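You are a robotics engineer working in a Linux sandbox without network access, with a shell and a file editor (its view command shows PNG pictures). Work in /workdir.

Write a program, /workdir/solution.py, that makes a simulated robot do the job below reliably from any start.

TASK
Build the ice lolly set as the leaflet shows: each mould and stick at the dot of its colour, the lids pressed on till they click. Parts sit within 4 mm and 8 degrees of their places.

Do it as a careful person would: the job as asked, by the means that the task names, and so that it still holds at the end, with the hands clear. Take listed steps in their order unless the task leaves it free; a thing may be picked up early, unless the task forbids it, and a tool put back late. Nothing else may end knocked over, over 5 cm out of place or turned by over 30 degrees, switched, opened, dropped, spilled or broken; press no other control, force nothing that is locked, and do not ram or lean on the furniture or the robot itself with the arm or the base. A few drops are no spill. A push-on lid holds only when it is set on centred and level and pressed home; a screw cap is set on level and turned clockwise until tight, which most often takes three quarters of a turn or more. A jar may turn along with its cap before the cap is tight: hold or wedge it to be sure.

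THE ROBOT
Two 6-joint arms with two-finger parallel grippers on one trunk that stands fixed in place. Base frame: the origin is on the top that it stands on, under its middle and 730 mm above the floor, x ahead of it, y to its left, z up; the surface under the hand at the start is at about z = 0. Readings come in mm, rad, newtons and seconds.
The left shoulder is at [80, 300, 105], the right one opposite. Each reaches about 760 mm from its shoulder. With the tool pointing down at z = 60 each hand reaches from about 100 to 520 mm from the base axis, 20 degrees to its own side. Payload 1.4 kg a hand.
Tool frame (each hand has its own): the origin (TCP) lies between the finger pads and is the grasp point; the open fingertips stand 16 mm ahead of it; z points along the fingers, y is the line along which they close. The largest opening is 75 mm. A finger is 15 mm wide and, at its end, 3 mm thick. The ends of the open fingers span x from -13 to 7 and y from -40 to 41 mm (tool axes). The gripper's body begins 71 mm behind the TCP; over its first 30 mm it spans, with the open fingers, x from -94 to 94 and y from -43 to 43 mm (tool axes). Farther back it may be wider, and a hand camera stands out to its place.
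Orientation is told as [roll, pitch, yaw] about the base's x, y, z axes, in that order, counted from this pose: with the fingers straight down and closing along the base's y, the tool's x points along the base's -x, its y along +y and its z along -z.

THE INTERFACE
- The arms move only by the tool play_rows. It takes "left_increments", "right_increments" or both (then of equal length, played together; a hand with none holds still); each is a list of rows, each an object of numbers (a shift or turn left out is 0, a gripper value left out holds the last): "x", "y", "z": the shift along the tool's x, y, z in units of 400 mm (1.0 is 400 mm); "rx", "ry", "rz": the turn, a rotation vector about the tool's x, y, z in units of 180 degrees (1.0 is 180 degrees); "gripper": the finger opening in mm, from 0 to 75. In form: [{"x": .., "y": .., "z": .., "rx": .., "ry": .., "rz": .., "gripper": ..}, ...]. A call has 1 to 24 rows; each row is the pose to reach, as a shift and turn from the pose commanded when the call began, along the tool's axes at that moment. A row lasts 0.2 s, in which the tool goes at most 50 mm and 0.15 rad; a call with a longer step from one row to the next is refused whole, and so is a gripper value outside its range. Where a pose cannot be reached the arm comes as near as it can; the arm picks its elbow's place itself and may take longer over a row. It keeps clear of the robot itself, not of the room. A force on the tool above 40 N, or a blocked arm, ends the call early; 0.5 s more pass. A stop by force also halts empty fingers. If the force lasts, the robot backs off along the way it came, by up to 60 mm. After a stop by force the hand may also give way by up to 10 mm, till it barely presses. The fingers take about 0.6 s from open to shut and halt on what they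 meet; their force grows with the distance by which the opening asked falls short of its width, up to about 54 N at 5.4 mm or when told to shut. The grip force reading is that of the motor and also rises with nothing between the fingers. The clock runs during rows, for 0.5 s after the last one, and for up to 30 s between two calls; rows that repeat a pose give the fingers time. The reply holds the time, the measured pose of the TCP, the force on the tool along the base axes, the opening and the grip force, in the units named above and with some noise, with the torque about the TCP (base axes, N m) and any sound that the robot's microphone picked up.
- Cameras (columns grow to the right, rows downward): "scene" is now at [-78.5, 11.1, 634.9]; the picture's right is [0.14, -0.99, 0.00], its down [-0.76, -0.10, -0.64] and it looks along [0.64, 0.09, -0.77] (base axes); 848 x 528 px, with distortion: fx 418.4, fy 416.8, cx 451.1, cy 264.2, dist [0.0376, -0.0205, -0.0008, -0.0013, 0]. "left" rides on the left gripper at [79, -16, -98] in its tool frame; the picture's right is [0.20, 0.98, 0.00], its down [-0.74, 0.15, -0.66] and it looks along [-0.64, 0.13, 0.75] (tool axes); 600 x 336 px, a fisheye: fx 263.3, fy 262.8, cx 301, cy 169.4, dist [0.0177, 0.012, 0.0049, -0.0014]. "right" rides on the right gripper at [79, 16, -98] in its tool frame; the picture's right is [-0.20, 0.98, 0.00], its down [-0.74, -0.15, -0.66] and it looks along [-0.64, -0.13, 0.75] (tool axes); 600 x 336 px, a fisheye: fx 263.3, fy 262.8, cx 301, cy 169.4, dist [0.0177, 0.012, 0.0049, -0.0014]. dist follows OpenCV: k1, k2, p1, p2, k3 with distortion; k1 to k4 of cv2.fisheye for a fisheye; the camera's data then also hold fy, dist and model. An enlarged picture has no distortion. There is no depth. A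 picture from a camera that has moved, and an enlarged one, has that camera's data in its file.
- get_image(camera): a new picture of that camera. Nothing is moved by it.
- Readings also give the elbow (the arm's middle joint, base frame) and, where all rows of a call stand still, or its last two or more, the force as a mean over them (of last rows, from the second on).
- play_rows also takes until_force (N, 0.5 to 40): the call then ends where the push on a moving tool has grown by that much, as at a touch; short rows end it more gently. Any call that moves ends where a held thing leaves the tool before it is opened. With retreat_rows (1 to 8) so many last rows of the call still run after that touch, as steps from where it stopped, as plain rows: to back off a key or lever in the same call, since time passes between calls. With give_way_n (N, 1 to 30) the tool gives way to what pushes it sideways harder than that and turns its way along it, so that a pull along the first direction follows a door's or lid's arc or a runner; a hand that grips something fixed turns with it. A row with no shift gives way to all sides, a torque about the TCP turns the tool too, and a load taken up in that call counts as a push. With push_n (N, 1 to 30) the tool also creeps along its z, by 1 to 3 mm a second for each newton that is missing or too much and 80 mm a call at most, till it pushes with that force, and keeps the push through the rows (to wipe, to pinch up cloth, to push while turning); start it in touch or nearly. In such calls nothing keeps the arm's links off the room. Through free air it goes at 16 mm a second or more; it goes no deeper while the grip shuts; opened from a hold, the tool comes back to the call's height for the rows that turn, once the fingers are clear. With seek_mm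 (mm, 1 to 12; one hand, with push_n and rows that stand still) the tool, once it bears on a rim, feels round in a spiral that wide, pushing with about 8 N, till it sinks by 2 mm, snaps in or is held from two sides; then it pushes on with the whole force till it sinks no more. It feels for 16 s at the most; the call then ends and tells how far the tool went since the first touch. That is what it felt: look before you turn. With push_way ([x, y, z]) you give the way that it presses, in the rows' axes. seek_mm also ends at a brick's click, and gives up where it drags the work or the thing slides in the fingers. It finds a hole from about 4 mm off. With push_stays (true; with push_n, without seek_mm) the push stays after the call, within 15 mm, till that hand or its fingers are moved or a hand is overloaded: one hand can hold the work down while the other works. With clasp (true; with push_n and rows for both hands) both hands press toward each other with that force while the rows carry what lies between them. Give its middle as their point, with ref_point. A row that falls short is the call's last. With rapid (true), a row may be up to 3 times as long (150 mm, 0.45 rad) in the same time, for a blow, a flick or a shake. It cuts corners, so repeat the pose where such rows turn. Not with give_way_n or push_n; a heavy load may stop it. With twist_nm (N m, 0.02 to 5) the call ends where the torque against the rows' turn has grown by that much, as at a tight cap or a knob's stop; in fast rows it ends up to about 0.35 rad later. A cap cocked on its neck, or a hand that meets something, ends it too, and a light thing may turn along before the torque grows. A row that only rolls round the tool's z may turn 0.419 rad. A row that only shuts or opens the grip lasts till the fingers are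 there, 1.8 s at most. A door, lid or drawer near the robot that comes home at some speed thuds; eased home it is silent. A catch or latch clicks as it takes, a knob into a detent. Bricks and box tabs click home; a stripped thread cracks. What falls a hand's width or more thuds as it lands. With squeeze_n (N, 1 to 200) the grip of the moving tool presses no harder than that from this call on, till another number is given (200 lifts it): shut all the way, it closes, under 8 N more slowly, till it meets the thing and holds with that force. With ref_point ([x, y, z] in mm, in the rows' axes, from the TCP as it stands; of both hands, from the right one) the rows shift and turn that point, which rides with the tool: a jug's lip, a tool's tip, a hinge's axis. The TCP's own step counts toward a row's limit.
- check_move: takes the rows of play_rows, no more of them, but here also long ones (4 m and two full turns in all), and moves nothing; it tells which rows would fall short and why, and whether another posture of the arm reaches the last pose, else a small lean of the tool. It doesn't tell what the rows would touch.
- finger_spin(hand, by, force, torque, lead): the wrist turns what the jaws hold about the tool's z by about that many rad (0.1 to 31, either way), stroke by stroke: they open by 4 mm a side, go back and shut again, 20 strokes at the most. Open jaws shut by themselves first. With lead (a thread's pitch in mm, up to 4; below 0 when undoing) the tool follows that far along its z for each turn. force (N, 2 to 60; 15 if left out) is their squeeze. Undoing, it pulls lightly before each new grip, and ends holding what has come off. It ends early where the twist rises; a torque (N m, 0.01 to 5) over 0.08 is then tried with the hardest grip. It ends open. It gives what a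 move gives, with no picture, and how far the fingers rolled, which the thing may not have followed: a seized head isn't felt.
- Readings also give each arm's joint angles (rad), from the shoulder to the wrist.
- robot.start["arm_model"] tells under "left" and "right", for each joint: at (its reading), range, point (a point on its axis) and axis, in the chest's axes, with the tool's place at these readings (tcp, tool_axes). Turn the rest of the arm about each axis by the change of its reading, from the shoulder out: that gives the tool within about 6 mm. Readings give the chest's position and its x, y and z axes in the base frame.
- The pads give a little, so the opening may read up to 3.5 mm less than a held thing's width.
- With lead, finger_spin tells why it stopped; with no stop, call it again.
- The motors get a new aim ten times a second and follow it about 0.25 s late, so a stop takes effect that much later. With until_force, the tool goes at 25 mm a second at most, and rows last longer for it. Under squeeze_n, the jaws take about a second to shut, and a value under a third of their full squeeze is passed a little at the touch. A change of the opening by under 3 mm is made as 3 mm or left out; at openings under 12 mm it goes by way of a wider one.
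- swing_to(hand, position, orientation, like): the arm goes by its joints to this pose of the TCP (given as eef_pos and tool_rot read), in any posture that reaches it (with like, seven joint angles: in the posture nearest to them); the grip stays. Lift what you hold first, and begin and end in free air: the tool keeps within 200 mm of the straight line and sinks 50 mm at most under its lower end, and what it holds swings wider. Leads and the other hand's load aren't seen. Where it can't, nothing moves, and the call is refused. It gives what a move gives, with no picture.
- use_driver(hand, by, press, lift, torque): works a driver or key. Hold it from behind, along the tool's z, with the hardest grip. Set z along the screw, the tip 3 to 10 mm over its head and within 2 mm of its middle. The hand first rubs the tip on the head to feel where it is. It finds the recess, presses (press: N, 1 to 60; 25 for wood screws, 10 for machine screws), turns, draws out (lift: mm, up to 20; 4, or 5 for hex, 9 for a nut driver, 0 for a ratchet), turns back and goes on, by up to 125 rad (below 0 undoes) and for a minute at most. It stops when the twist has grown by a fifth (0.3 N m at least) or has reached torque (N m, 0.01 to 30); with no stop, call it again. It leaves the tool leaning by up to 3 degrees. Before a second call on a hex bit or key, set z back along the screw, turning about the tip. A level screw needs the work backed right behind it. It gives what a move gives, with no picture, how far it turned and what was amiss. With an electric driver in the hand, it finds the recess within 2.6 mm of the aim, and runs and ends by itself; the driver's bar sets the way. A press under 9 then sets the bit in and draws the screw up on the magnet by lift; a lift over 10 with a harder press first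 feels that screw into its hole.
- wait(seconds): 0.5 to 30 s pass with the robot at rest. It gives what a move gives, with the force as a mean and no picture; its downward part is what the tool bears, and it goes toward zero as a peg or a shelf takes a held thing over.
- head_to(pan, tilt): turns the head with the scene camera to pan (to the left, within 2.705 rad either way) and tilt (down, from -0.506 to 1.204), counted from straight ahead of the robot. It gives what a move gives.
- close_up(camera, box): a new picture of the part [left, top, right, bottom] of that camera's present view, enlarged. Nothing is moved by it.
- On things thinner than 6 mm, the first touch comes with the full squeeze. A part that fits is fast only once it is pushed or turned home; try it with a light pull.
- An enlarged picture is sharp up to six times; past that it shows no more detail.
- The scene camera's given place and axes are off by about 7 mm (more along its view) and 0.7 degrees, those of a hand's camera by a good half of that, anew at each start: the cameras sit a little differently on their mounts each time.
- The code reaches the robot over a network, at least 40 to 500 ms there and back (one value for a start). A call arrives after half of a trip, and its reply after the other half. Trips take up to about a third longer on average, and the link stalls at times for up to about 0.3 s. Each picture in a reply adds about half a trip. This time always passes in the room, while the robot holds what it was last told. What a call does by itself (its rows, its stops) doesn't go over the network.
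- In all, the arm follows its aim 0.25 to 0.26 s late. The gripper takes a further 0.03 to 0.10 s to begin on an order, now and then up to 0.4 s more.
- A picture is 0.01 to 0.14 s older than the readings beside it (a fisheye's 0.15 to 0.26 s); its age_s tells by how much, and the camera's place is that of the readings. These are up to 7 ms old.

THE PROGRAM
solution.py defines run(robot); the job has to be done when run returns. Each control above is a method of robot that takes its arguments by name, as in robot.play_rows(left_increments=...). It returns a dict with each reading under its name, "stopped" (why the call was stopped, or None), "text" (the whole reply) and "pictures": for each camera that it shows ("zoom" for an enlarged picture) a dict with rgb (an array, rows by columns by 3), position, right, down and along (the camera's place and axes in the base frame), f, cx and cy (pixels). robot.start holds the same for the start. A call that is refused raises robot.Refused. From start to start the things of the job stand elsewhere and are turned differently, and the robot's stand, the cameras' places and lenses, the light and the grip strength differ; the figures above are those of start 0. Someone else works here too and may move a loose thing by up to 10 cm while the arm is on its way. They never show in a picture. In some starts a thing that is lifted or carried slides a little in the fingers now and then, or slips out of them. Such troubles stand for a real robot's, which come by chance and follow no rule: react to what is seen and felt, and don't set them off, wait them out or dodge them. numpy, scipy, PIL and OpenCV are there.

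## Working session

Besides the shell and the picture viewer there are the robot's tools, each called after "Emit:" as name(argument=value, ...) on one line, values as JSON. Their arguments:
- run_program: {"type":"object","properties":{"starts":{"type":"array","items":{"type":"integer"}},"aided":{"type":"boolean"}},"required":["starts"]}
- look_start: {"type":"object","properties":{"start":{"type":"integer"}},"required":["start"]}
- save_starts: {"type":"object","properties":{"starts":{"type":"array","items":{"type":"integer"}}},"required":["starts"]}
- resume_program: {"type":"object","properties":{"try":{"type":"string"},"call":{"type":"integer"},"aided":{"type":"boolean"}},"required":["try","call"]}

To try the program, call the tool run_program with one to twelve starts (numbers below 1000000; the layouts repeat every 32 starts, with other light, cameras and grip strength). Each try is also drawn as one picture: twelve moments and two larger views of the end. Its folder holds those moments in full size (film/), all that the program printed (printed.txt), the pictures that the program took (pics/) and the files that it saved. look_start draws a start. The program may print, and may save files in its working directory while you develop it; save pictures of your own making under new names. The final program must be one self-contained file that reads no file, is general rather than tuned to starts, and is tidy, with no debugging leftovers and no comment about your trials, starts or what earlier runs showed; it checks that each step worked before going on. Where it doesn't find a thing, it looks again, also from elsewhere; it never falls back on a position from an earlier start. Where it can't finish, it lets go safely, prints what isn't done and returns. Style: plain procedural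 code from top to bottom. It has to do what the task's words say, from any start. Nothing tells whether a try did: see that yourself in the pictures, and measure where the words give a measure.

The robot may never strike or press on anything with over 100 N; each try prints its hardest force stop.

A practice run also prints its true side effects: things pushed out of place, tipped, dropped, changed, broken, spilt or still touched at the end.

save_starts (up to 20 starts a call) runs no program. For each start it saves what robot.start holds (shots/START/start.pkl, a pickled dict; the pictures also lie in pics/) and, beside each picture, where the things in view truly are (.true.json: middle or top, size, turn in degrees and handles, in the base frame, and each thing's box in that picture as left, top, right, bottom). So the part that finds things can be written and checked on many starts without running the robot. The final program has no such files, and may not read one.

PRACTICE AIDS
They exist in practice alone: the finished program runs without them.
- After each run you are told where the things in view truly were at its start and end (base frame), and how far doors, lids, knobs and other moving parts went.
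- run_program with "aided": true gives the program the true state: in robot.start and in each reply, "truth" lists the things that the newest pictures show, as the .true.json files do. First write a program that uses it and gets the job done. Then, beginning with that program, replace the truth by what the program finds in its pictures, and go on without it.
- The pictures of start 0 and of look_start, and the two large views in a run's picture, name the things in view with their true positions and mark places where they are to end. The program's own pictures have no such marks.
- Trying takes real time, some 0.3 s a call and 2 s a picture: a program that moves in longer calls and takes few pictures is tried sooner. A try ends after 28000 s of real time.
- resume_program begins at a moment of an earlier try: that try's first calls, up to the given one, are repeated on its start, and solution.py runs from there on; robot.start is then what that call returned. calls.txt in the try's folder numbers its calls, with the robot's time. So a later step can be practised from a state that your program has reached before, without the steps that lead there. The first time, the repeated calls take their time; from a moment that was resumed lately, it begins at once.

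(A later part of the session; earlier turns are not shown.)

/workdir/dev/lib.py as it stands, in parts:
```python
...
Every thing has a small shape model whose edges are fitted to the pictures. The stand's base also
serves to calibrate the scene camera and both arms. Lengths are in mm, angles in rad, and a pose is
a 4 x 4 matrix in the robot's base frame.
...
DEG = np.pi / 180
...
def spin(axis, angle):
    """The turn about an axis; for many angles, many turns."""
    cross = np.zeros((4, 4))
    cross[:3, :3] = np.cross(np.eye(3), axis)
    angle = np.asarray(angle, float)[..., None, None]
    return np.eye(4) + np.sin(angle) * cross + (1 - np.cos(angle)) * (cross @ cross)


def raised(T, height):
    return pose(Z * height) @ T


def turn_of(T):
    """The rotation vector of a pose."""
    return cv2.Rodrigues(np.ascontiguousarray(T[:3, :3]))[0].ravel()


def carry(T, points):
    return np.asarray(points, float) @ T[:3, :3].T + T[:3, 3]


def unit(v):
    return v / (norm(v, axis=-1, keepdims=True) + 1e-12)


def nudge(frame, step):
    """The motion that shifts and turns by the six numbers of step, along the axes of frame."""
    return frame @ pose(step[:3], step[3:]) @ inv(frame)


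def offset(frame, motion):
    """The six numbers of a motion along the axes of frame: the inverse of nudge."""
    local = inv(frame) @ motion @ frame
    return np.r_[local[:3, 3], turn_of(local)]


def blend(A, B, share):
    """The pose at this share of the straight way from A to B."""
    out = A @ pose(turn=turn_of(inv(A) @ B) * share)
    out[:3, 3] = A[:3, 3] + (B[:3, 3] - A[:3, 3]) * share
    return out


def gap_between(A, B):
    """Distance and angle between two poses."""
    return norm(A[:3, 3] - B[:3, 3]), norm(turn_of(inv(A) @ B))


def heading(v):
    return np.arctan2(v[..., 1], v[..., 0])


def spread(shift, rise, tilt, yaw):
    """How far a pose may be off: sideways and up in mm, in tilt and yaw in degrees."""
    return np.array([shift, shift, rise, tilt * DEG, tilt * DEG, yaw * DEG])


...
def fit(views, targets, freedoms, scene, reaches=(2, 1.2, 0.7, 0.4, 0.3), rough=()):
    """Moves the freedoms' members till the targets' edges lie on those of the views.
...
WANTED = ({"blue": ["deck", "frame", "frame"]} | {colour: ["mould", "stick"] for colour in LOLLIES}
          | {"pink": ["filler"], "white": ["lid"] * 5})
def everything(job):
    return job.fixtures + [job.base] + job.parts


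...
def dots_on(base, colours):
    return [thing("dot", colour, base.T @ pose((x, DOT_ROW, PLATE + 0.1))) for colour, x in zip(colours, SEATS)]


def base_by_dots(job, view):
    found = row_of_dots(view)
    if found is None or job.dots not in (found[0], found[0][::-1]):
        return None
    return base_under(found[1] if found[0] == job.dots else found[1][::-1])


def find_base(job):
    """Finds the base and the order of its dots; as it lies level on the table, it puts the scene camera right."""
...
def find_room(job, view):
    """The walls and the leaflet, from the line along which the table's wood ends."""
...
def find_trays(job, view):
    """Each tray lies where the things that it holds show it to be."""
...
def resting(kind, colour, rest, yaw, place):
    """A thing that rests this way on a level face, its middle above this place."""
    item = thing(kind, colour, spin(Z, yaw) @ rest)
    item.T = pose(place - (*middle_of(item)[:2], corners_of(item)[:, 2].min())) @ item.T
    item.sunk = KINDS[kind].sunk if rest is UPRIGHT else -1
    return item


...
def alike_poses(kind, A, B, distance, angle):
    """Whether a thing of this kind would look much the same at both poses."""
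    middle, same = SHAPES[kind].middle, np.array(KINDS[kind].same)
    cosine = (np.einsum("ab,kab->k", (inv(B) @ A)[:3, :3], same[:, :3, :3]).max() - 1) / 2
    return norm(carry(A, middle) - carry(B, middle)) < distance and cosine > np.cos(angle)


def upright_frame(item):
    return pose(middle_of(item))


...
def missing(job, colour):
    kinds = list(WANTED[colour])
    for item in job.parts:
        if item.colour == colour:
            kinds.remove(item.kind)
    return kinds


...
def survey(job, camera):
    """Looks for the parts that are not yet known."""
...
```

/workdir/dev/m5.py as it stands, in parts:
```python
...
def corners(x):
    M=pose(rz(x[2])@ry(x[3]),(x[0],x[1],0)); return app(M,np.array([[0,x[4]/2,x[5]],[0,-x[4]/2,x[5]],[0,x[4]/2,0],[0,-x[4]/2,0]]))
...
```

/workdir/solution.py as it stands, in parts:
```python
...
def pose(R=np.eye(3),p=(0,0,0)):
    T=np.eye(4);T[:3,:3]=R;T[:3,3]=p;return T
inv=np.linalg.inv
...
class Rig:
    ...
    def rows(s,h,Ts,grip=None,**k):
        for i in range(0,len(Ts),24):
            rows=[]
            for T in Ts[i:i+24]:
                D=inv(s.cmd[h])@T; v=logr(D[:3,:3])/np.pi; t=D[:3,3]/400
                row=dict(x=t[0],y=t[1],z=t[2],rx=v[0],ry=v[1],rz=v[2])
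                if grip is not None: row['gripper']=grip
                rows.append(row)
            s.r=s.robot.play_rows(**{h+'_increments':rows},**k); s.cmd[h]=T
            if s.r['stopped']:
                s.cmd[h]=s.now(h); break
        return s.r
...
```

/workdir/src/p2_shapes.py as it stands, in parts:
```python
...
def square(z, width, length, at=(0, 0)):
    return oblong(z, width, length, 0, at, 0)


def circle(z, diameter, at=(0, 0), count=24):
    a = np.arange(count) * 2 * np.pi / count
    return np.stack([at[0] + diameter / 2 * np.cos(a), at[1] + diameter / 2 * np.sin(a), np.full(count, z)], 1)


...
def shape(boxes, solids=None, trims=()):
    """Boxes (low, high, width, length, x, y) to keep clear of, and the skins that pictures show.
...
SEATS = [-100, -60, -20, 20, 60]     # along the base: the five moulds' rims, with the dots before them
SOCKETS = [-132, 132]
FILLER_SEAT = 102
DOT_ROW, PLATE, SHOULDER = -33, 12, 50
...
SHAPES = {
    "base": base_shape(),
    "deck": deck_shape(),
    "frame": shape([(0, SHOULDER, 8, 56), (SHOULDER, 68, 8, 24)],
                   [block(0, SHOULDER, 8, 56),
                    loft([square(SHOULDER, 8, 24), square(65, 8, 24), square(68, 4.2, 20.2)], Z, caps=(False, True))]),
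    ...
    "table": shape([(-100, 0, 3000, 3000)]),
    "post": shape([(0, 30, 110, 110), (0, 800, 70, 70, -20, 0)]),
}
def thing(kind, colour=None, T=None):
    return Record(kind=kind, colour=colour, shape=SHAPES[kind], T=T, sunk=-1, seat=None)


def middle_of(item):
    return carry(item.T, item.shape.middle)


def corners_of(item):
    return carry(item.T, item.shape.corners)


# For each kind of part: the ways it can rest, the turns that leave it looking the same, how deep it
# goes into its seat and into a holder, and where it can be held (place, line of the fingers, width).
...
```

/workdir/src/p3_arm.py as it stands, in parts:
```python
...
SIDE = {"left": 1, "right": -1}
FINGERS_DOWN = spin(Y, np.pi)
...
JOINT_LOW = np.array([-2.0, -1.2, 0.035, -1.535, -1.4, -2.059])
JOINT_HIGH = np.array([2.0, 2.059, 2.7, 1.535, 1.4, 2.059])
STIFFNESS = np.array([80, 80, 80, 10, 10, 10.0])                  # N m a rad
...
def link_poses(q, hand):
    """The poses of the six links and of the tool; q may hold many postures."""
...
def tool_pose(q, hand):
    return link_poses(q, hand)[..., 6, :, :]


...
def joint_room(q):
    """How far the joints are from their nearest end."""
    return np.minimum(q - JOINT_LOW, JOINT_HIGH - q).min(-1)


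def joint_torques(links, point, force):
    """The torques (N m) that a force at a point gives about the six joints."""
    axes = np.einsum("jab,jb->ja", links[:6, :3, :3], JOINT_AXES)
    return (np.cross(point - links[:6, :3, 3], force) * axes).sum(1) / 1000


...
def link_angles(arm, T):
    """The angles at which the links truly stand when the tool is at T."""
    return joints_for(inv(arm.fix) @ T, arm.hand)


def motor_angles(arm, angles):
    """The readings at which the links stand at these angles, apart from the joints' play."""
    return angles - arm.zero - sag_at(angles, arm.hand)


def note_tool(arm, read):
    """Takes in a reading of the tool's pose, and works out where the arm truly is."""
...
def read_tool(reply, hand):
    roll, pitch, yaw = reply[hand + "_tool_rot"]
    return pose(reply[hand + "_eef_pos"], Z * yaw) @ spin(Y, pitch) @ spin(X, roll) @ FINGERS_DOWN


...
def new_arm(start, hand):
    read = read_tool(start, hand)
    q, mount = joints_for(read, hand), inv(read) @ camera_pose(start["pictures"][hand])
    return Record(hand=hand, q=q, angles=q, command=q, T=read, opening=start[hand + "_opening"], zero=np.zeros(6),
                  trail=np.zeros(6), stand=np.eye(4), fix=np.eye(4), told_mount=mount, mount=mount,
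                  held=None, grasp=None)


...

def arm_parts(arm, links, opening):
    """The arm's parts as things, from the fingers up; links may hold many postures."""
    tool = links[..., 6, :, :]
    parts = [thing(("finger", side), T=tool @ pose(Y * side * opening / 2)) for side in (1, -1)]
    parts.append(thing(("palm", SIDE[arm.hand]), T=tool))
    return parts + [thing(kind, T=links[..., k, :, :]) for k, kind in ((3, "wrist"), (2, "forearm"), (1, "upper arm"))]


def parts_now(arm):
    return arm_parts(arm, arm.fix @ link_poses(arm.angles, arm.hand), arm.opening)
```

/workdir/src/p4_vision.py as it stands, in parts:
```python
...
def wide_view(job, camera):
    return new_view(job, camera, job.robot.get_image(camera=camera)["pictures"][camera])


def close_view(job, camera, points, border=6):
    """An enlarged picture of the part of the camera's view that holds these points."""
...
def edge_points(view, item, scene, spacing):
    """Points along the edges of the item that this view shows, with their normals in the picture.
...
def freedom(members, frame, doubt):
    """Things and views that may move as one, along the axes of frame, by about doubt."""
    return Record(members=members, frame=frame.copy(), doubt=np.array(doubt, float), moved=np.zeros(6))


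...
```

View /workdir/start0/pics/000_scene.png

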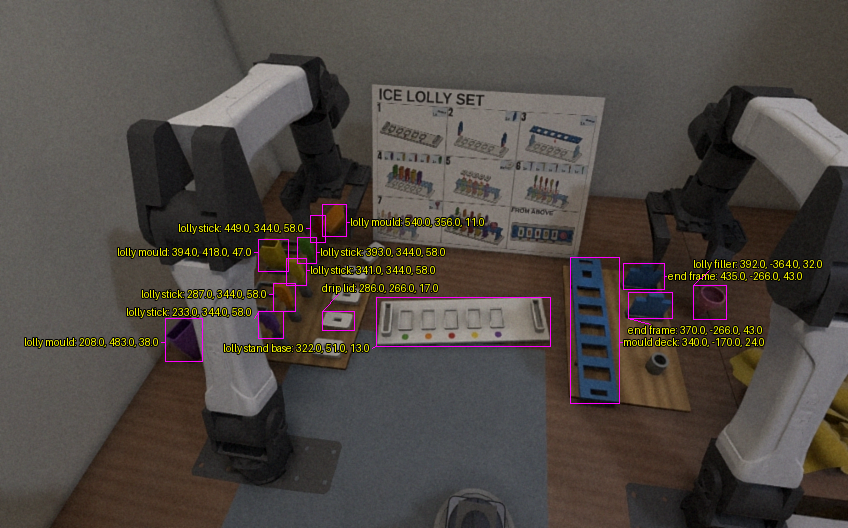

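View /workdir/tmp/a.png

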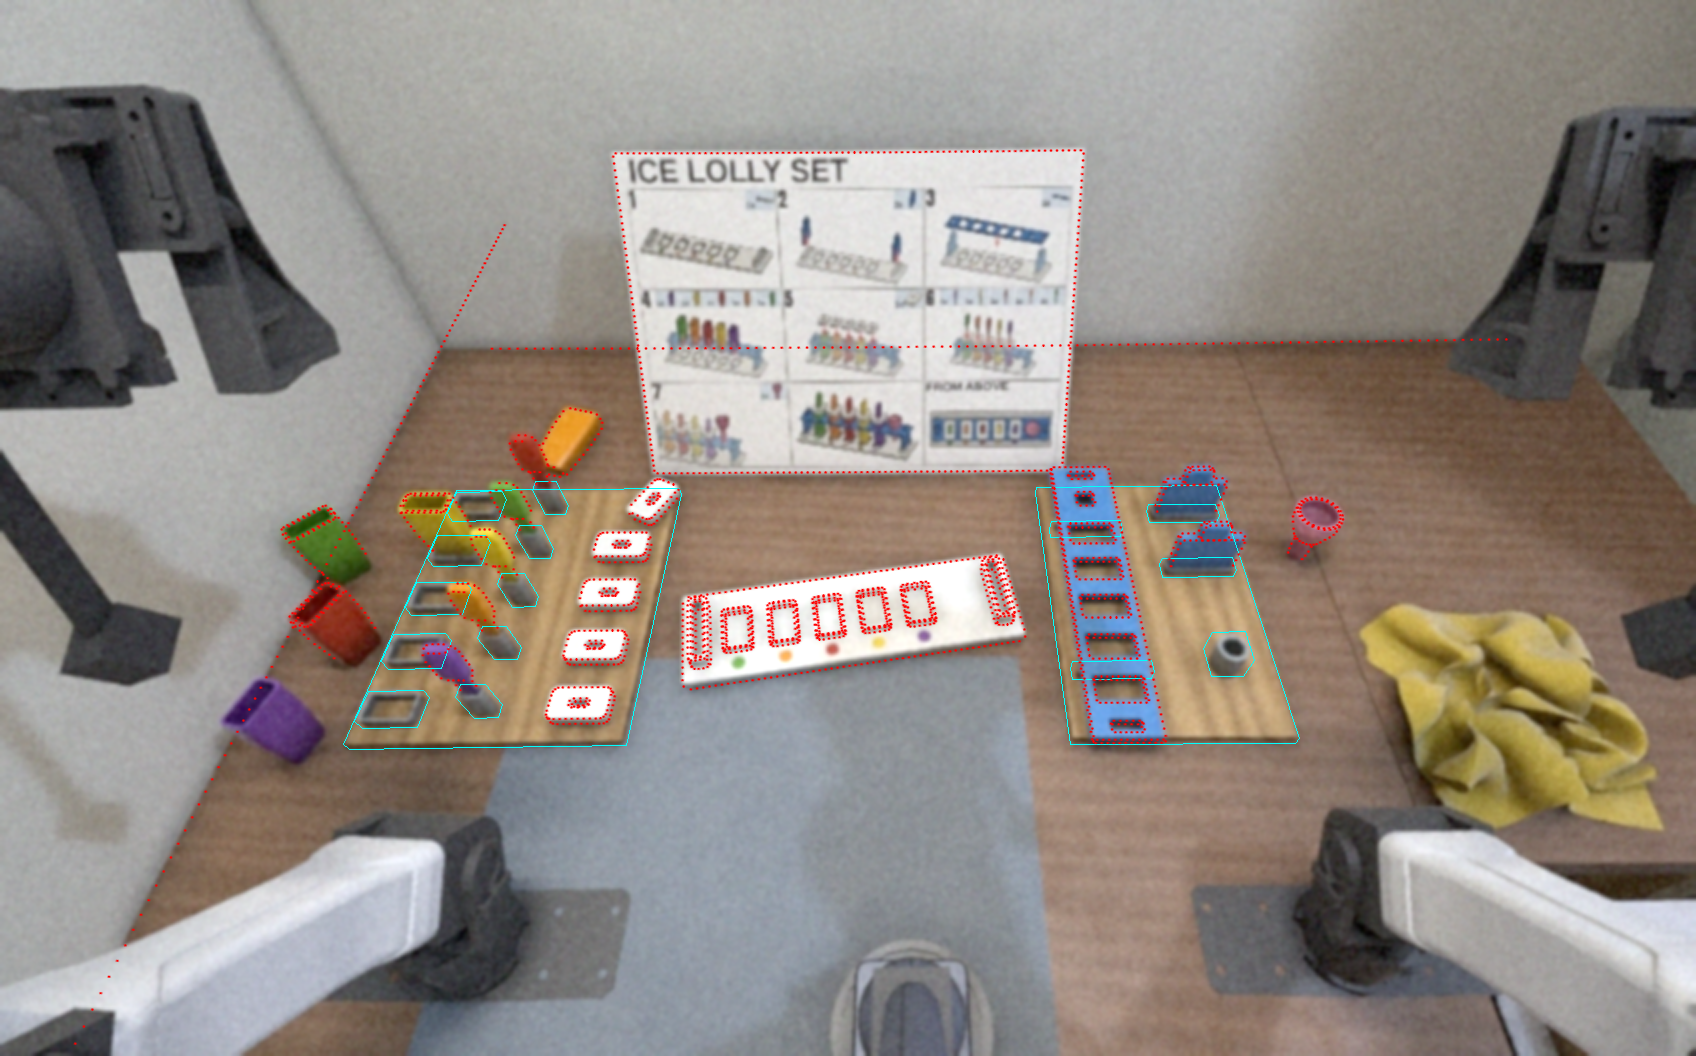

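```bash
cd /workdir; ls runs; ls runs/013_start0 runs/013_start0/pics; cat runs/013_start0/calls.txt; cat dev/mont.py; ls shots/0 shots/0/pics
```

```text
002_start1
004_start3
005_start3
006_start3
007_start3
008_start3
009_start8
010_start12
010_start2
011_start10
012_start10
013_start0
runs/013_start0:
calls.txt
film
film.png
log.pkl
pics
printed.txt
solution.py

runs/013_start0/pics:
000_left.json
000_left.png
000_right.json
000_right.png
000_scene.json
000_scene.png
006_scene.json
006_scene.png
007_left.json
007_left.png
008_right.json
008_right.png
009_zoom.json
009_zoom.png
010_zoom.json
010_zoom.png
011_zoom.json
011_zoom.png
012_zoom.json
012_zoom.png
013_zoom.json
013_zoom.png
014_zoom.json
014_zoom.png
1 1.3 s head_to
2 3.9 s play_rows
3 6.5 s play_rows
4 7.7 s wait
5 8.0 s get_image
6 8.3 s get_image
7 8.7 s get_image
8 9.1 s close_up
9 9.5 s close_up
10 9.9 s close_up
11 10.3 s close_up
12 10.7 s close_up
13 11.1 s close_up
import sys,cv2,numpy as np,pickle
def mont(ims,cols,out,w=None,labels=None):
    w=w or max(i.shape[1] for i in ims)
    ims=[cv2.resize(i,(w,int(i.shape[0]*w/i.shape[1])),interpolation=cv2.INTER_AREA if w<i.shape[1] else cv2.INTER_CUBIC) for i in ims]
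    if labels:
        for i,l in zip(ims,labels): cv2.putText(i,str(l),(5,18),0,0.55,(0,255,255),2)
    rows=[]
    for k in range(0,len(ims),cols):
        r=ims[k:k+cols]; h=max(i.shape[0] for i in r)
        row=np.zeros((h,w*cols,3),np.uint8)
        for j,i in enumerate(r): row[:i.shape[0],j*w:(j+1)*w]=i
        rows.append(row)
    cv2.imwrite(out,np.vstack(rows))
def bright(rgb):
    a=rgb.astype(float); g=np.percentile(a.max(2),99)
    return (255*np.clip(a/g,0,1)**0.75).astype(np.uint8)[...,::-1].copy()
if __name__=='__main__':
    L=pickle.load(open(sys.argv[1]+'/log.pkl','rb')); idx=[int(i) for i in sys.argv[2].split(',')] if sys.argv[2]!='all' else range(len(L))
    mont([bright(L[i]['pic']['rgb']) for i in idx],int(sys.argv[3]),'/workdir/tmp/a.png',int(sys.argv[4]) if len(sys.argv)>4 else None,[f"{i} {L[i]['tag']}" for i in idx])
shots/0:
pics
start.pkl

shots/0/pics:
000_left.json
000_left.png
000_left.true.json
000_right.json
000_right.png
000_right.true.json
000_scene.json
000_scene.png
000_scene.true.json
```

```bash
cd /workdir/src
python3 - <<'EOF'
import re
s=open('p2_shapes.py').read()
i=s.index('# For each kind of part')
s=s[:i]+'''# For each kind of part, in the leaflet's order: the ways it can rest, the turns that leave it looking
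# the same, the level of its foot in the stand, how deep it goes into its seat and into a holder, the
# kind that it is set into, and where it can be held (place, line of the fingers, width), the best first.
UPRIGHT, HALF_TURN, UPSIDE_DOWN = np.eye(4), spin(Z, np.pi), spin(Y, np.pi)
ON_FACE, ON_EDGE = spin(Y, np.pi / 2), spin(X, np.pi / 2)
KINDS = {
    "frame": Record(rests=[UPRIGHT, ON_FACE, ON_EDGE], same=[UPRIGHT, HALF_TURN],
                    level=PLATE, depth=14, sunk=10, host=None,
                    holds=[((0, 0, 58), Y, 24), ((0, 0, 57), X, 8), ((0, 0, 42), Y, 56), ((0, 0, 42), X, 8),
                           ((0, 0, 14), Y, 56), ((0, 0, 14), X, 8)]),
    "deck": Record(rests=[UPRIGHT, ON_EDGE], same=[UPRIGHT, pose((0, 0, 6), X * np.pi)],
                   level=PLATE + SHOULDER, depth=18, sunk=-1, host="frame",
                   holds=[((0, 0, 3), X, 16.6), ((0, 0, 3), Y, 56), ((-50, 0, 3), Y, 56), ((50, 0, 3), Y, 56)]),
    "mould": Record(rests=[UPRIGHT, spin(Y, 87 * DEG), spin(X, 86 * DEG), UPSIDE_DOWN], same=[UPRIGHT, HALF_TURN],
                    level=PLATE, depth=56, sunk=12, host="deck",
                    holds=[((0, 0, 68), Y, 40), ((0, 0, 68), X, 22), ((0, 0, 46), Y, 40), ((0, 0, 46), X, 22),
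                           ((0, 0, 22), Y, 36.5), ((0, 0, 22), X, 19)]),
    "lid": Record(rests=[UPRIGHT, UPSIDE_DOWN, ON_FACE], same=[UPRIGHT, HALF_TURN],
                  level=81, depth=6, sunk=-1, host="mould",
                  holds=[((0, 0, 10.5), Y, 48), ((0, 0, 10.5), X, 28), ((0, 0, 7.5), Z, 15)]),
    "stick": Record(rests=[UPRIGHT, spin(Y, 87.5 * DEG), spin(X, 85 * DEG)], same=[UPRIGHT, HALF_TURN],
                    level=36, depth=60, sunk=38, host="lid",
                    holds=[((0, 0, 81), Y, 24), ((0, 0, 81), X, 10), ((0, 0, 42), Y, 12), ((0, 0, 42), X, 4)]),
    "filler": Record(rests=[UPRIGHT, spin(Y, 77 * DEG), UPSIDE_DOWN], same=list(spin(Z, np.arange(18) * 20 * DEG)),
                     level=34, depth=34, sunk=-1, host="deck",
                     holds=[((0, 0, z), spin(Z, a)[:3, 0], width) for z, width in ((58, 38), (23, 16))
                            for a in np.arange(6) * 30 * DEG]),
}


'''
s=s.replace('''    "post": shape([(0, 30, 110, 110), (0, 800, 70, 70, -20, 0)]),''','''    "trunk": shape([(0, 30, 110, 110), (0, 800, 70, 70, -20, 0), (0, 150, 100, 100, 60, 300), (0, 150, 100, 100, 60, -300)]),''')
open('p2_shapes.py','w').write(s)
s=open('p3_arm.py').read()
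s=s.replace("held=None, grasp=None)","doubt=30, held=None, grasp=None, width=0)")
open('p3_arm.py','w').write(s)
EOF
cat > p6_motion.py <<'EOF'
# ---------------------------------------------------------------- keeping clear

def balls_of(item):
    """The balls (x, y, z, radius) that fill a thing; it may have many poses."""
    balls = item.shape.balls
    places = balls[:, :3] @ np.swapaxes(item.T[..., :3, :3], -1, -2) + item.T[..., None, :3, 3]
    return np.concatenate([places, np.broadcast_to(1.2 * balls[:, 3:] - 0.4, places.shape[:-1] + (1,))], -1)


def arm_balls(arm, angles, opening, loaded=False):
    links = arm.fix @ link_poses(angles, arm.hand)
    parts = arm_parts(arm, links, opening)[:5]
    if loaded:
        parts.append(thing(arm.held.kind, T=links[..., 6, :, :] @ arm.grasp))
    return np.concatenate([balls_of(part) for part in parts], -2)


def clearance(balls, things, most=40.0):
    """For each set of balls, how near it comes to any of the things."""
    flat = balls.reshape(-1, 4).astype(np.float32)
    gaps = np.full(len(flat), most, np.float32)
    for item in things:
        M = inv(item.T).astype(np.float32)
        local = flat[:, :3] @ M[:3, :3].T + M[:3, 3]
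        outside = np.abs(local - np.float32(item.shape.middle)) - np.float32(item.shape.half)
        near = np.flatnonzero(np.maximum(np.maximum(outside[:, 0], outside[:, 1]), outside[:, 2]) - flat[:, 3] < gaps)
        local, least = local[near].T, gaps[near] + flat[near, 3]
        for middle, half in zip(np.float32(item.shape.box_middles), np.float32(item.shape.box_halves)):
            outside = np.abs(local - middle[:, None]) - half[:, None]
            least = np.minimum(least, norm(np.maximum(outside, 0), axis=0) + np.minimum(outside.max(0), 0))
        gaps[near] = least - flat[near, 3]
    return gaps.reshape(balls.shape[:-1]).min(-1)


def other_arm(job, arm):
    return job.arms["left" if arm.hand == "right" else "right"]


def obstacles(job, but=None):
    return job.room + [item for item in everything(job) if item is not but]


# ---------------------------------------------------------------- moving

class Stuck(Exception):
    """A step did not work."""


LAG = np.array([0.8, 1.8, 1.5, 1.3, 1.3, 1.3]) * DEG      # the most that a command may lead its joint
PARKED = np.array([0, -0.6, 1.25, 1.45, 0, 0])


def take_in(job, reply):
    for hand, arm in job.arms.items():
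        note_tool(arm, read_tool(reply, hand))
        arm.opening = reply[hand + "_opening"]
    job.clicks += "click" in reply["text"]


def play(job, arm, commands, opening=None, **options):
    """Takes the motors through these angles, a row for each."""
    for first in range(0, len(commands), 24):
        part = np.array(commands[first:first + 24])
        steps = inv(tool_pose(arm.command, arm.hand)) @ tool_pose(part, arm.hand)
        rows = [dict(zip(("x", "y", "z", "rx", "ry", "rz"), np.r_[step[:3, 3] / 400, turn_of(step) / np.pi].tolist()))
                for step in steps]
        if opening is not None:
            rows[0]["gripper"] = float(np.clip(opening, 0, 75))
        reply = job.robot.play_rows(**{arm.hand + "_increments": rows}, **options)
        take_in(job, reply)
        arm.command = arm.q if reply["stopped"] else part[-1]
        if reply["stopped"]:
            raise Stuck(f"the {arm.hand} arm was stopped: {reply['stopped']}")


def between(arm, corners, step):
    """Postures from corner to corner, so close that the tool goes about step mm from one to the next."""
    way = [corners[0]]
    for a, b in zip(corners, corners[1:]):
        tools = tool_pose(np.linspace(a, b, 7), arm.hand)
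        length = 6 * (np.array([gap_between(A, B) for A, B in zip(tools, tools[1:])]) * (1, 280)).max()
        way += list(np.linspace(a, b, int(max(length, 150 * np.abs(b - a).max()) / step) + 2)[1:])
    return np.array(way)


def route(job, arm, goal, opening):
    """Postures from the present one to the goal that keep clear of everything, and their clearances."""
    things = obstacles(job, arm.held) + parts_now(other_arm(job, arm))
    up = -np.eye(6)[1]
    vias = [[]] + [[arm.angles + a * up, goal + b * up] for a, b in ((0.1, 0.1), (0.22, 0.22), (0.4, 0.4), (0.6, 0.6))]
    for _ in range(60):
        lifts, shake = job.random.uniform(0, 0.5, (2, 1)), job.random.normal(0, (0.15, 0.05, 0.15, 0.2, 0.2, 0.2), (2, 6))
        vias.append(list(np.array([arm.angles, goal]) + lifts * up + shake * job.random.uniform(0.2, 1.5)))
    trials = []
    for via in vias:
        way = between(arm, [arm.angles] + [np.clip(q, JOINT_LOW + 0.08, JOINT_HIGH - 0.08) for q in via] + [goal], 11)
        gaps = clearance(arm_balls(arm, way, opening, arm.held is not None), things, 80) - arm.doubt
        gone = 2.0 * np.arange(len(way))
        wanted = np.minimum(22, np.minimum(gaps[0] + gone, gaps[-1] + gone[::-1]) - 2)
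        trials.append(((wanted - gaps).max(), way, gaps))
        if trials[-1][0] <= 0:
            break
    _, way, gaps = min(trials, key=lambda trial: trial[0])
    if gaps.min() < min(6, gaps[0] - 1.5, gaps[-1] - 1.5):
        raise Stuck(f"the {arm.hand} arm has no free way")
    return way, gaps


def travel(job, arm, goal, opening=None):
    """Goes to a posture through free air, slowly where it comes near to things."""
    arm.fix = arm.stand
    way, gaps = route(job, arm, goal, max(arm.opening, opening or 0))
    kept = [k for k in range(1, len(way)) if k % 3 == 0 or gaps[max(k - 2, 0):k + 3].min() < 25 or k >= len(way) - 2]
    play(job, arm, [motor_angles(arm, way[k]) for k in kept], opening)
    check_hold(arm)


def park(job, arm):
    if np.abs(arm.angles - PARKED).max() > 0.15:
        travel(job, arm, PARKED)


def reach(job, arm, T, step=10):
    """Goes straight to a pose nearby; the command keeps the lead that the joints' friction needs."""
    distance, angle = gap_between(arm.T, T)
    count = int(max(distance / step, angle / 0.06)) + 1
    way = link_angles(arm, np.array([blend(arm.T, T, (k + 1) / count) for k in range(count)]))
    lead = np.clip(arm.command - arm.q, -LAG, LAG) - arm.trail
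    commands = np.array([motor_angles(arm, angles) + lead for angles in way])
    if joint_room(commands).min() < -0.06:
        raise Stuck(f"the {arm.hand} arm cannot reach that far")
    commands = np.clip(commands, JOINT_LOW, JOINT_HIGH)
    play(job, arm, [*between(arm, [arm.command, commands[0]], 30)[1:], *commands[1:]])


def settle(job, arm, T, within=0.7, tries=4):
    """Reaches till the fingers, or the foot of what they hold, are there. Gives what is left to go."""
    point = np.zeros(3) if arm.held is None else arm.grasp[:3, 3]
    for _ in range(tries):
        reach(job, arm, T)
        left = carry(T, point) - carry(arm.T, point)
        if norm(left * (1, 1, 0.4)) < within and gap_between(arm.T, T)[1] < within * DEG:
            break
    return left


def set_fingers(job, arm, opening, squeeze=200):
    play(job, arm, [arm.command] * 2, opening, squeeze_n=squeeze)


def check_hold(arm):
    if arm.held is not None and arm.opening < min(arm.width / 2, arm.width - 3):
        raise Stuck(f"the {arm.held.colour} {arm.held.kind} has left the fingers")


# ---------------------------------------------------------------- calibrating an arm

def viewpoints(job, arm, point, count, distance):
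    """Postures, unlike one another, from which the hand's camera sees the point."""
    yaw, tilt, swing, far = job.random.uniform((-2.4, -0.4, -0.5, 0.8), (2.4, 0.55, 0.5, 1.25), (1500, 4)).T
    tools = spin(Z, yaw) @ spin(Y, -tilt) @ spin(X, swing) @ FINGERS_DOWN
    cameras = tools @ arm.mount
    tools[:, :3, 3] = point - cameras[:, :3, 3] - distance * far[:, None] * (cameras[:, :3, :3] @ (0, 0.28, 0.96))
    angles = link_angles(arm, tools)
    angles = angles[(joint_room(angles) > 0.12) & (np.abs(angles[:, 4]) < 0.7)][:200]
    angles = angles[clearance(arm_balls(arm, angles, 75), obstacles(job), 80) > 55]
    chosen = [np.median(angles, 0)] if len(angles) else []
    for _ in range(min(count, len(angles))):
        apart = norm((angles[:, None] - chosen) * (3, 2, 2, 1.5, 1.5, 1), axis=2).min(1)
        chosen.append(angles[apart.argmin() if len(chosen) == 1 else apart.argmax()])
    return chosen[1:]


def fit_arm(job, arm, sightings):
    """The joints' zeros, the camera's mount and the arm's stand that explain where its camera was seen to be."""
    doubt = np.r_[np.full(6, 0.04), spread(3, 3, 0.35, 0.35), spread(1.5, 0.5, 0.1, 0.35)]

    def misfit(x):
        arm.zero, arm.mount, arm.stand = x[:6], arm.told_mount @ pose(x[6:9], x[9:12]), nudge(job.base.T, x[12:])
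        cameras = [arm.stand @ tool_pose(angles + arm.zero, arm.hand) @ arm.mount for angles, _ in sightings]
        offs = [offset(job.base.T, seen @ inv(camera)) for (_, seen), camera in zip(sightings, cameras)]
        return np.r_[(offs / spread(0.5, 0.5, 0.25, 0.15)).ravel(), x / doubt]

    misfit(least_squares(misfit, np.zeros(18), x_scale=doubt, loss="soft_l1", f_scale=2).x)
    arm.fix = arm.stand
    note_tool(arm, tool_pose(arm.q, arm.hand))


def calibrate(job, arm):
    """Looks at the base from several sides to learn where the arm's camera and fingers truly are."""
    marks, sightings = [job.base] + dots_on(job.base, job.dots), []
    for angles in viewpoints(job, arm, middle_of(job.base), 14, 230):
        travel(job, arm, angles, 75)
        take_in(job, job.robot.wait(seconds=0.5))
        view = wide_view(job, arm.hand)
        seen = base_by_dots(job, view)
        if seen is None and len(sightings) < 3:
            continue
        if len(sightings) < 3:
            view.T = job.base.T @ inv(seen) @ view.T
        fit([view], marks, [freedom([view], job.base.T, spread(8, 15, 3, 3))], everything(job), (6, 4, 3, 2, 1.5, 1, 0.7, 0.5))
        if job.base.match > 0.55:
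            sightings.append((arm.angles - arm.zero, view.T))
            fit_arm(job, arm, sightings)
            arm.doubt = max(0, 24 - 6 * len(sightings))
        if len(sightings) == 8:
            break
    if len(sightings) < 5:
        raise Stuck(f"the {arm.hand} camera does not make out the base")


EOF
cat > p7_plan.py <<'EOF'
# ---------------------------------------------------------------- planning

STANDOFF, SPARE = 45, 12      # how far off the fingers wait, and how much wider than a part they open
# Grips taken askew, where there is no room for a square one: the part turns into line as the fingers shut.
SKEWS = [spin(X, a * DEG) for a in (-20, 20)] + [spin(Z, a * DEG) for a in (-25, 25)]


def seated(job, kind, x=None):
    return [item for item in job.parts if item.kind == kind and item.seat is not None and x in (None, item.seat)]


def hosts_of(job, kind, x):
    return seated(job, KINDS[kind].host, x if kind in ("lid", "stick") else None)


def drawn_pose(job, kind, x):
    """Where the leaflet shows a part of this kind, x along the base."""
    return job.base.T @ pose((x, 0, KINDS[kind].level))


def seat_pose(job, kind, x):
    """As drawn, but over the mouth of what takes the part, which has some play of its own."""
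    shifts = []
    for host in hosts_of(job, kind, x):
        mouth = Z * host.shape.half[2] * (1 if host.kind == "deck" else 2)
        shifts.append(carry(host.T, mouth) - carry(drawn_pose(job, host.kind, host.seat), mouth))
    return pose(np.mean(shifts or [np.zeros(3)], 0) * (1, 1, 0)) @ drawn_pose(job, kind, x)


def grips_of(kind):
    """Ways to hold a part: the tool's poses in the part's axes, with the width and a cost for each."""
    tools, widths, costs = [], [], []
    for rank, (place, line, width) in enumerate(KINDS[kind].holds):
        for y in (line, -line):
            frame, z = pose(place), unit(np.cross(y, Z if abs(y[2]) < 0.9 else X))
            frame[:3, :3] = np.array([np.cross(y, z), y, z]).T
            for depth in (2, 6, 10):
                tools += list(frame @ spin(Y, np.arange(36) * 10 * DEG) @ pose((2, 0, -depth)))
                widths += [width] * 36
                costs += [0.6 * rank / len(KINDS[kind].holds) + 0.02 * depth] * 36
    return Record(tools=np.array(tools), widths=np.array(widths), costs=np.array(costs))


def gap_cost(gaps):
    return np.where(gaps > 0.5, 2 * np.exp(-np.maximum(gaps, 0) / 5), np.inf)


def awkwardness(arm, tools, openings, lift, things, item=None):
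    """For each pose, how tight it is for the joints and among things to come down to it from lift above."""
    ways = link_angles(arm, np.stack([raised(tools, height) for height in (0, 14, 30, lift)], 1))
    room = joint_room(ways - arm.zero).min(1)
    costs = np.where(room > 0.04, 0.08 / np.maximum(room, 0.04) + 0.3 * ways[:, 0, 4] ** 2, np.inf)
    costs[tools[:, 2, 2] > 0] = np.inf
    for opening in np.unique(openings):
        for heights in ([0], [1, 2, 3]):
            some = np.flatnonzero(np.isfinite(costs) & (openings == opening))
            balls = arm_balls(arm, ways[some][:, heights], opening)
            gaps = clearance(balls, things, 25).min(1, initial=25)
            if item is not None:
                gaps = np.minimum(gaps, 3 * clearance(balls, [item], 9).min(1, initial=9) - 3)
            costs[some] += gap_cost(gaps) / len(heights)
    return costs


def lift_for(job, item):
    """How far the item has to go up to be free."""
    balls = balls_of(thing(item.kind, T=raised(item.T, STANDOFF - 8)))
    around = [other for other in everything(job) if other is not item and other.kind != "leaflet"]
    return STANDOFF if clearance(balls, around) > 2 else max(STANDOFF, KINDS[item.kind].depth + 12)


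def pick_costs(job, arm, item, grips, skew=UPRIGHT):
    spare = SPARE if skew is UPRIGHT else SPARE + 14
    return grips.costs + awkwardness(arm, item.T @ grips.tools @ skew, np.minimum(grips.widths + spare, 75),
                                     lift_for(job, item), obstacles(job, item), item)


def seat_costs(job, arm, item, x, tools, widths):
    """For each grip, the cost of seating the part with it, and the pose of the part that is best for that."""
    goals = seat_pose(job, item.kind, x) @ KINDS[item.kind].same
    costs = np.array([awkwardness(arm, goal @ tools, widths + 9, max(STANDOFF, KINDS[item.kind].depth + 20),
                                  obstacles(job, item), thing(item.kind, T=goal)) for goal in goals])
    # With the fingers too steep or too flat, the wrist gives way under a push.
    tilts = np.arccos(np.clip(-(goals[:, None] @ tools)[..., 2, 2], -1, 1))
    costs += (6 if item.kind == "lid" else 1) * (tilts - 15 * DEG) ** 2
    return costs.min(0), goals[costs.argmin(0)]


def meeting(job, item, giver, taker, given, taken):
    """The cost and the part's pose for passing it in mid air from one grip (tool, width) to another."""
    count = 3000
    poses = (spin(Z, job.random.uniform(-np.pi, np.pi, count)) @ spin(Y, np.arccos(job.random.uniform(-1, 1, count)))
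             @ spin(Z, job.random.uniform(-np.pi, np.pi, count)))
    poses[:, :3, 3] = job.random.uniform((280, -60, 190), (420, 60, 300), (count, 3)) - poses[:, :3, :3] @ item.shape.middle
    ways = [link_angles(arm, poses[:, None] @ tool @ [UPRIGHT, pose(-Z * STANDOFF)])
            for arm, (tool, _) in ((giver, given), (taker, taken))]
    room = np.minimum(joint_room(ways[0]), joint_room(ways[1])).min(1)
    costs = np.where(room > 0.1, 0.15 / np.maximum(room, 0.1) + poses[:, 2, 3] / 400, np.inf)
    for k in np.argsort(costs)[:10]:
        if np.isfinite(costs[k]):
            balls = [arm_balls(arm, way[k], 60) for arm, way in zip((giver, taker), ways)]
            apart = [clearance(one[0], arm_parts(arm, arm.fix @ link_poses(way[k, 0], arm.hand), 60)[3:])
                     for one, arm, way in zip(balls, (taker, giver), ways[::-1])]
            if min(apart + [clearance(one, obstacles(job, item)).min() for one in balls]) > 30:
                return costs[k], poses[k]
    return np.inf, None


def best_few(costs, count):
    order = np.argsort(costs)[:count]
    return order[np.isfinite(costs[order])]


def plan_passing(job, item, grips, giver, pick, seat):
    """The best pair of grips for the giver and the other hand, given what each costs to pick and to seat."""
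    taker, firsts, seconds = other_arm(job, giver), best_few(pick, 60), best_few(seat, 60)
    pairs = []
    for first in firsts if len(seconds) else ():
        hand = hand_parts(giver, grips.tools[first], grips.widths[first] + SPARE)
        gaps = np.zeros(len(seconds))
        for width in np.unique(grips.widths[seconds]):
            some = grips.widths[seconds] == width
            parts = hand_parts(taker, grips.tools[seconds[some]], width + SPARE)
            gaps[some] = np.minimum(clearance(np.concatenate([balls_of(part) for part in parts], -2), hand),
                                    clearance(balls_of(parts[2]), hand) - 15)
        costs = pick[first] + seat[seconds] + 2 * gap_cost((gaps - 3) / 2)
        pairs += [(costs[k], first, seconds[k]) for k in best_few(costs, 3)]
    plans = []
    for cost, first, second in sorted(pairs)[:25]:
        more, T = meeting(job, item, giver, taker, *[(grips.tools[k], grips.widths[k]) for k in (first, second)])
        if T is not None:
            plans.append((cost + more, first, second, T))
        if len(plans) == 4:
            break
    return min(plans, key=lambda plan: plan[0], default=None)


def plan_for(job, item, x, passing):
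    """The cheapest way to bring the item to its seat: by one hand or, with passing, by both."""
    grips, plans = grips_of(item.kind), []
    seats = {hand: seat_costs(job, arm, item, x, grips.tools, grips.widths)[0] for hand, arm in job.arms.items()}
    for skew in [UPRIGHT] + SKEWS * passing:
        for hand, arm in job.arms.items():
            pick = pick_costs(job, arm, item, grips, skew) + (0 if skew is UPRIGHT else 2)
            pick += job.random.uniform(0, 0.5, len(pick)) * job.failures
            first = (pick + seats[hand]).argmin()
            options = [(pick[first] + seats[hand][first], first, None, None)]
            if passing:
                options.append(plan_passing(job, item, grips, arm, pick, seats[other_arm(job, arm).hand] + grips.costs))
            plans += [Record(cost=cost, item=item, x=x, arm=arm, skew=skew, meeting=T,
                             grips=[(grips.tools[k], grips.widths[k]) for k in (first, second) if k is not None])
                      for cost, first, second, T in filter(None, options)]
        if min(plan.cost for plan in plans) < 7:
            break
    return min(plans, key=lambda plan: plan.cost)


def choose(job, seats):
    """The plan for the first of the seats that is easy to fill, else for the easiest."""
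    plans = []
    for passing in (False, True):
        for kind, colour, x in seats:
            loose = [item for item in job.parts if (item.kind, item.colour, item.seat) == (kind, colour, None)]
            plans += [plan_for(job, item, x, passing) for item in loose]
            if plans and min(plan.cost for plan in plans) < (7 if passing else 4):
                return min(plans, key=lambda plan: plan.cost)
    if not any(np.isfinite(plan.cost) for plan in plans):
        raise Stuck(f"no {seats[0][0]} can be taken hold of")
    return min(plans, key=lambda plan: plan.cost)


EOF
python3 - <<'EOF'
s=open('/workdir/src/p3_arm.py').read()
a=s.index('def arm_parts'); b=s.index('def parts_now')
s=s[:a]+'''def hand_parts(arm, tool, opening):
    fingers = [thing(("finger", side), T=tool @ pose(Y * side * opening / 2)) for side in (1, -1)]
    return fingers + [thing(("palm", SIDE[arm.hand]), T=tool)]


def arm_parts(arm, links, opening):
    """The arm's parts as things, from the fingers up; links may hold many postures."""
    limbs = [thing(kind, T=links[..., k, :, :]) for k, kind in ((3, "wrist"), (2, "forearm"), (1, "upper arm"))]
    return hand_parts(arm, links[..., 6, :, :], opening) + limbs


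'''+s[b:]
open('/workdir/src/p3_arm.py','w').write(s)
EOF
cat > p8_work.py <<'EOF'
# ---------------------------------------------------------------- handling parts

def stand_of(job):
    return [job.base] + [item for item in job.parts if item.seat is not None]


def play_of(item, shift=1.5, rise=0.5, tilt=1.5, yaw=2.0):
    return freedom([item], upright_frame(item), spread(shift, rise, tilt, yaw))


def slip_of(arm, share=1.0):
    """How the held part may have moved: mostly along the pads, and turning between them."""
    return freedom([arm.held], arm.T, share * np.array([3, 0.8, 3, 1.5 * DEG, 5 * DEG, 1.5 * DEG]))


def look(job, arm, points, targets, freedoms, rough=()):
    """Fits the targets to close views from the hand and from the head, and puts the hand's pose right."""
    views = [close_view(job, camera, points) for camera in (arm.hand, "scene")]
    riders = [views[0]] + ([] if arm.held is None else [arm.held])
    doubt = spread(1 + norm(arm.T[:2, 3] - job.base.T[:2, 3]) / 120, 1.2, 0.3, 0.3)
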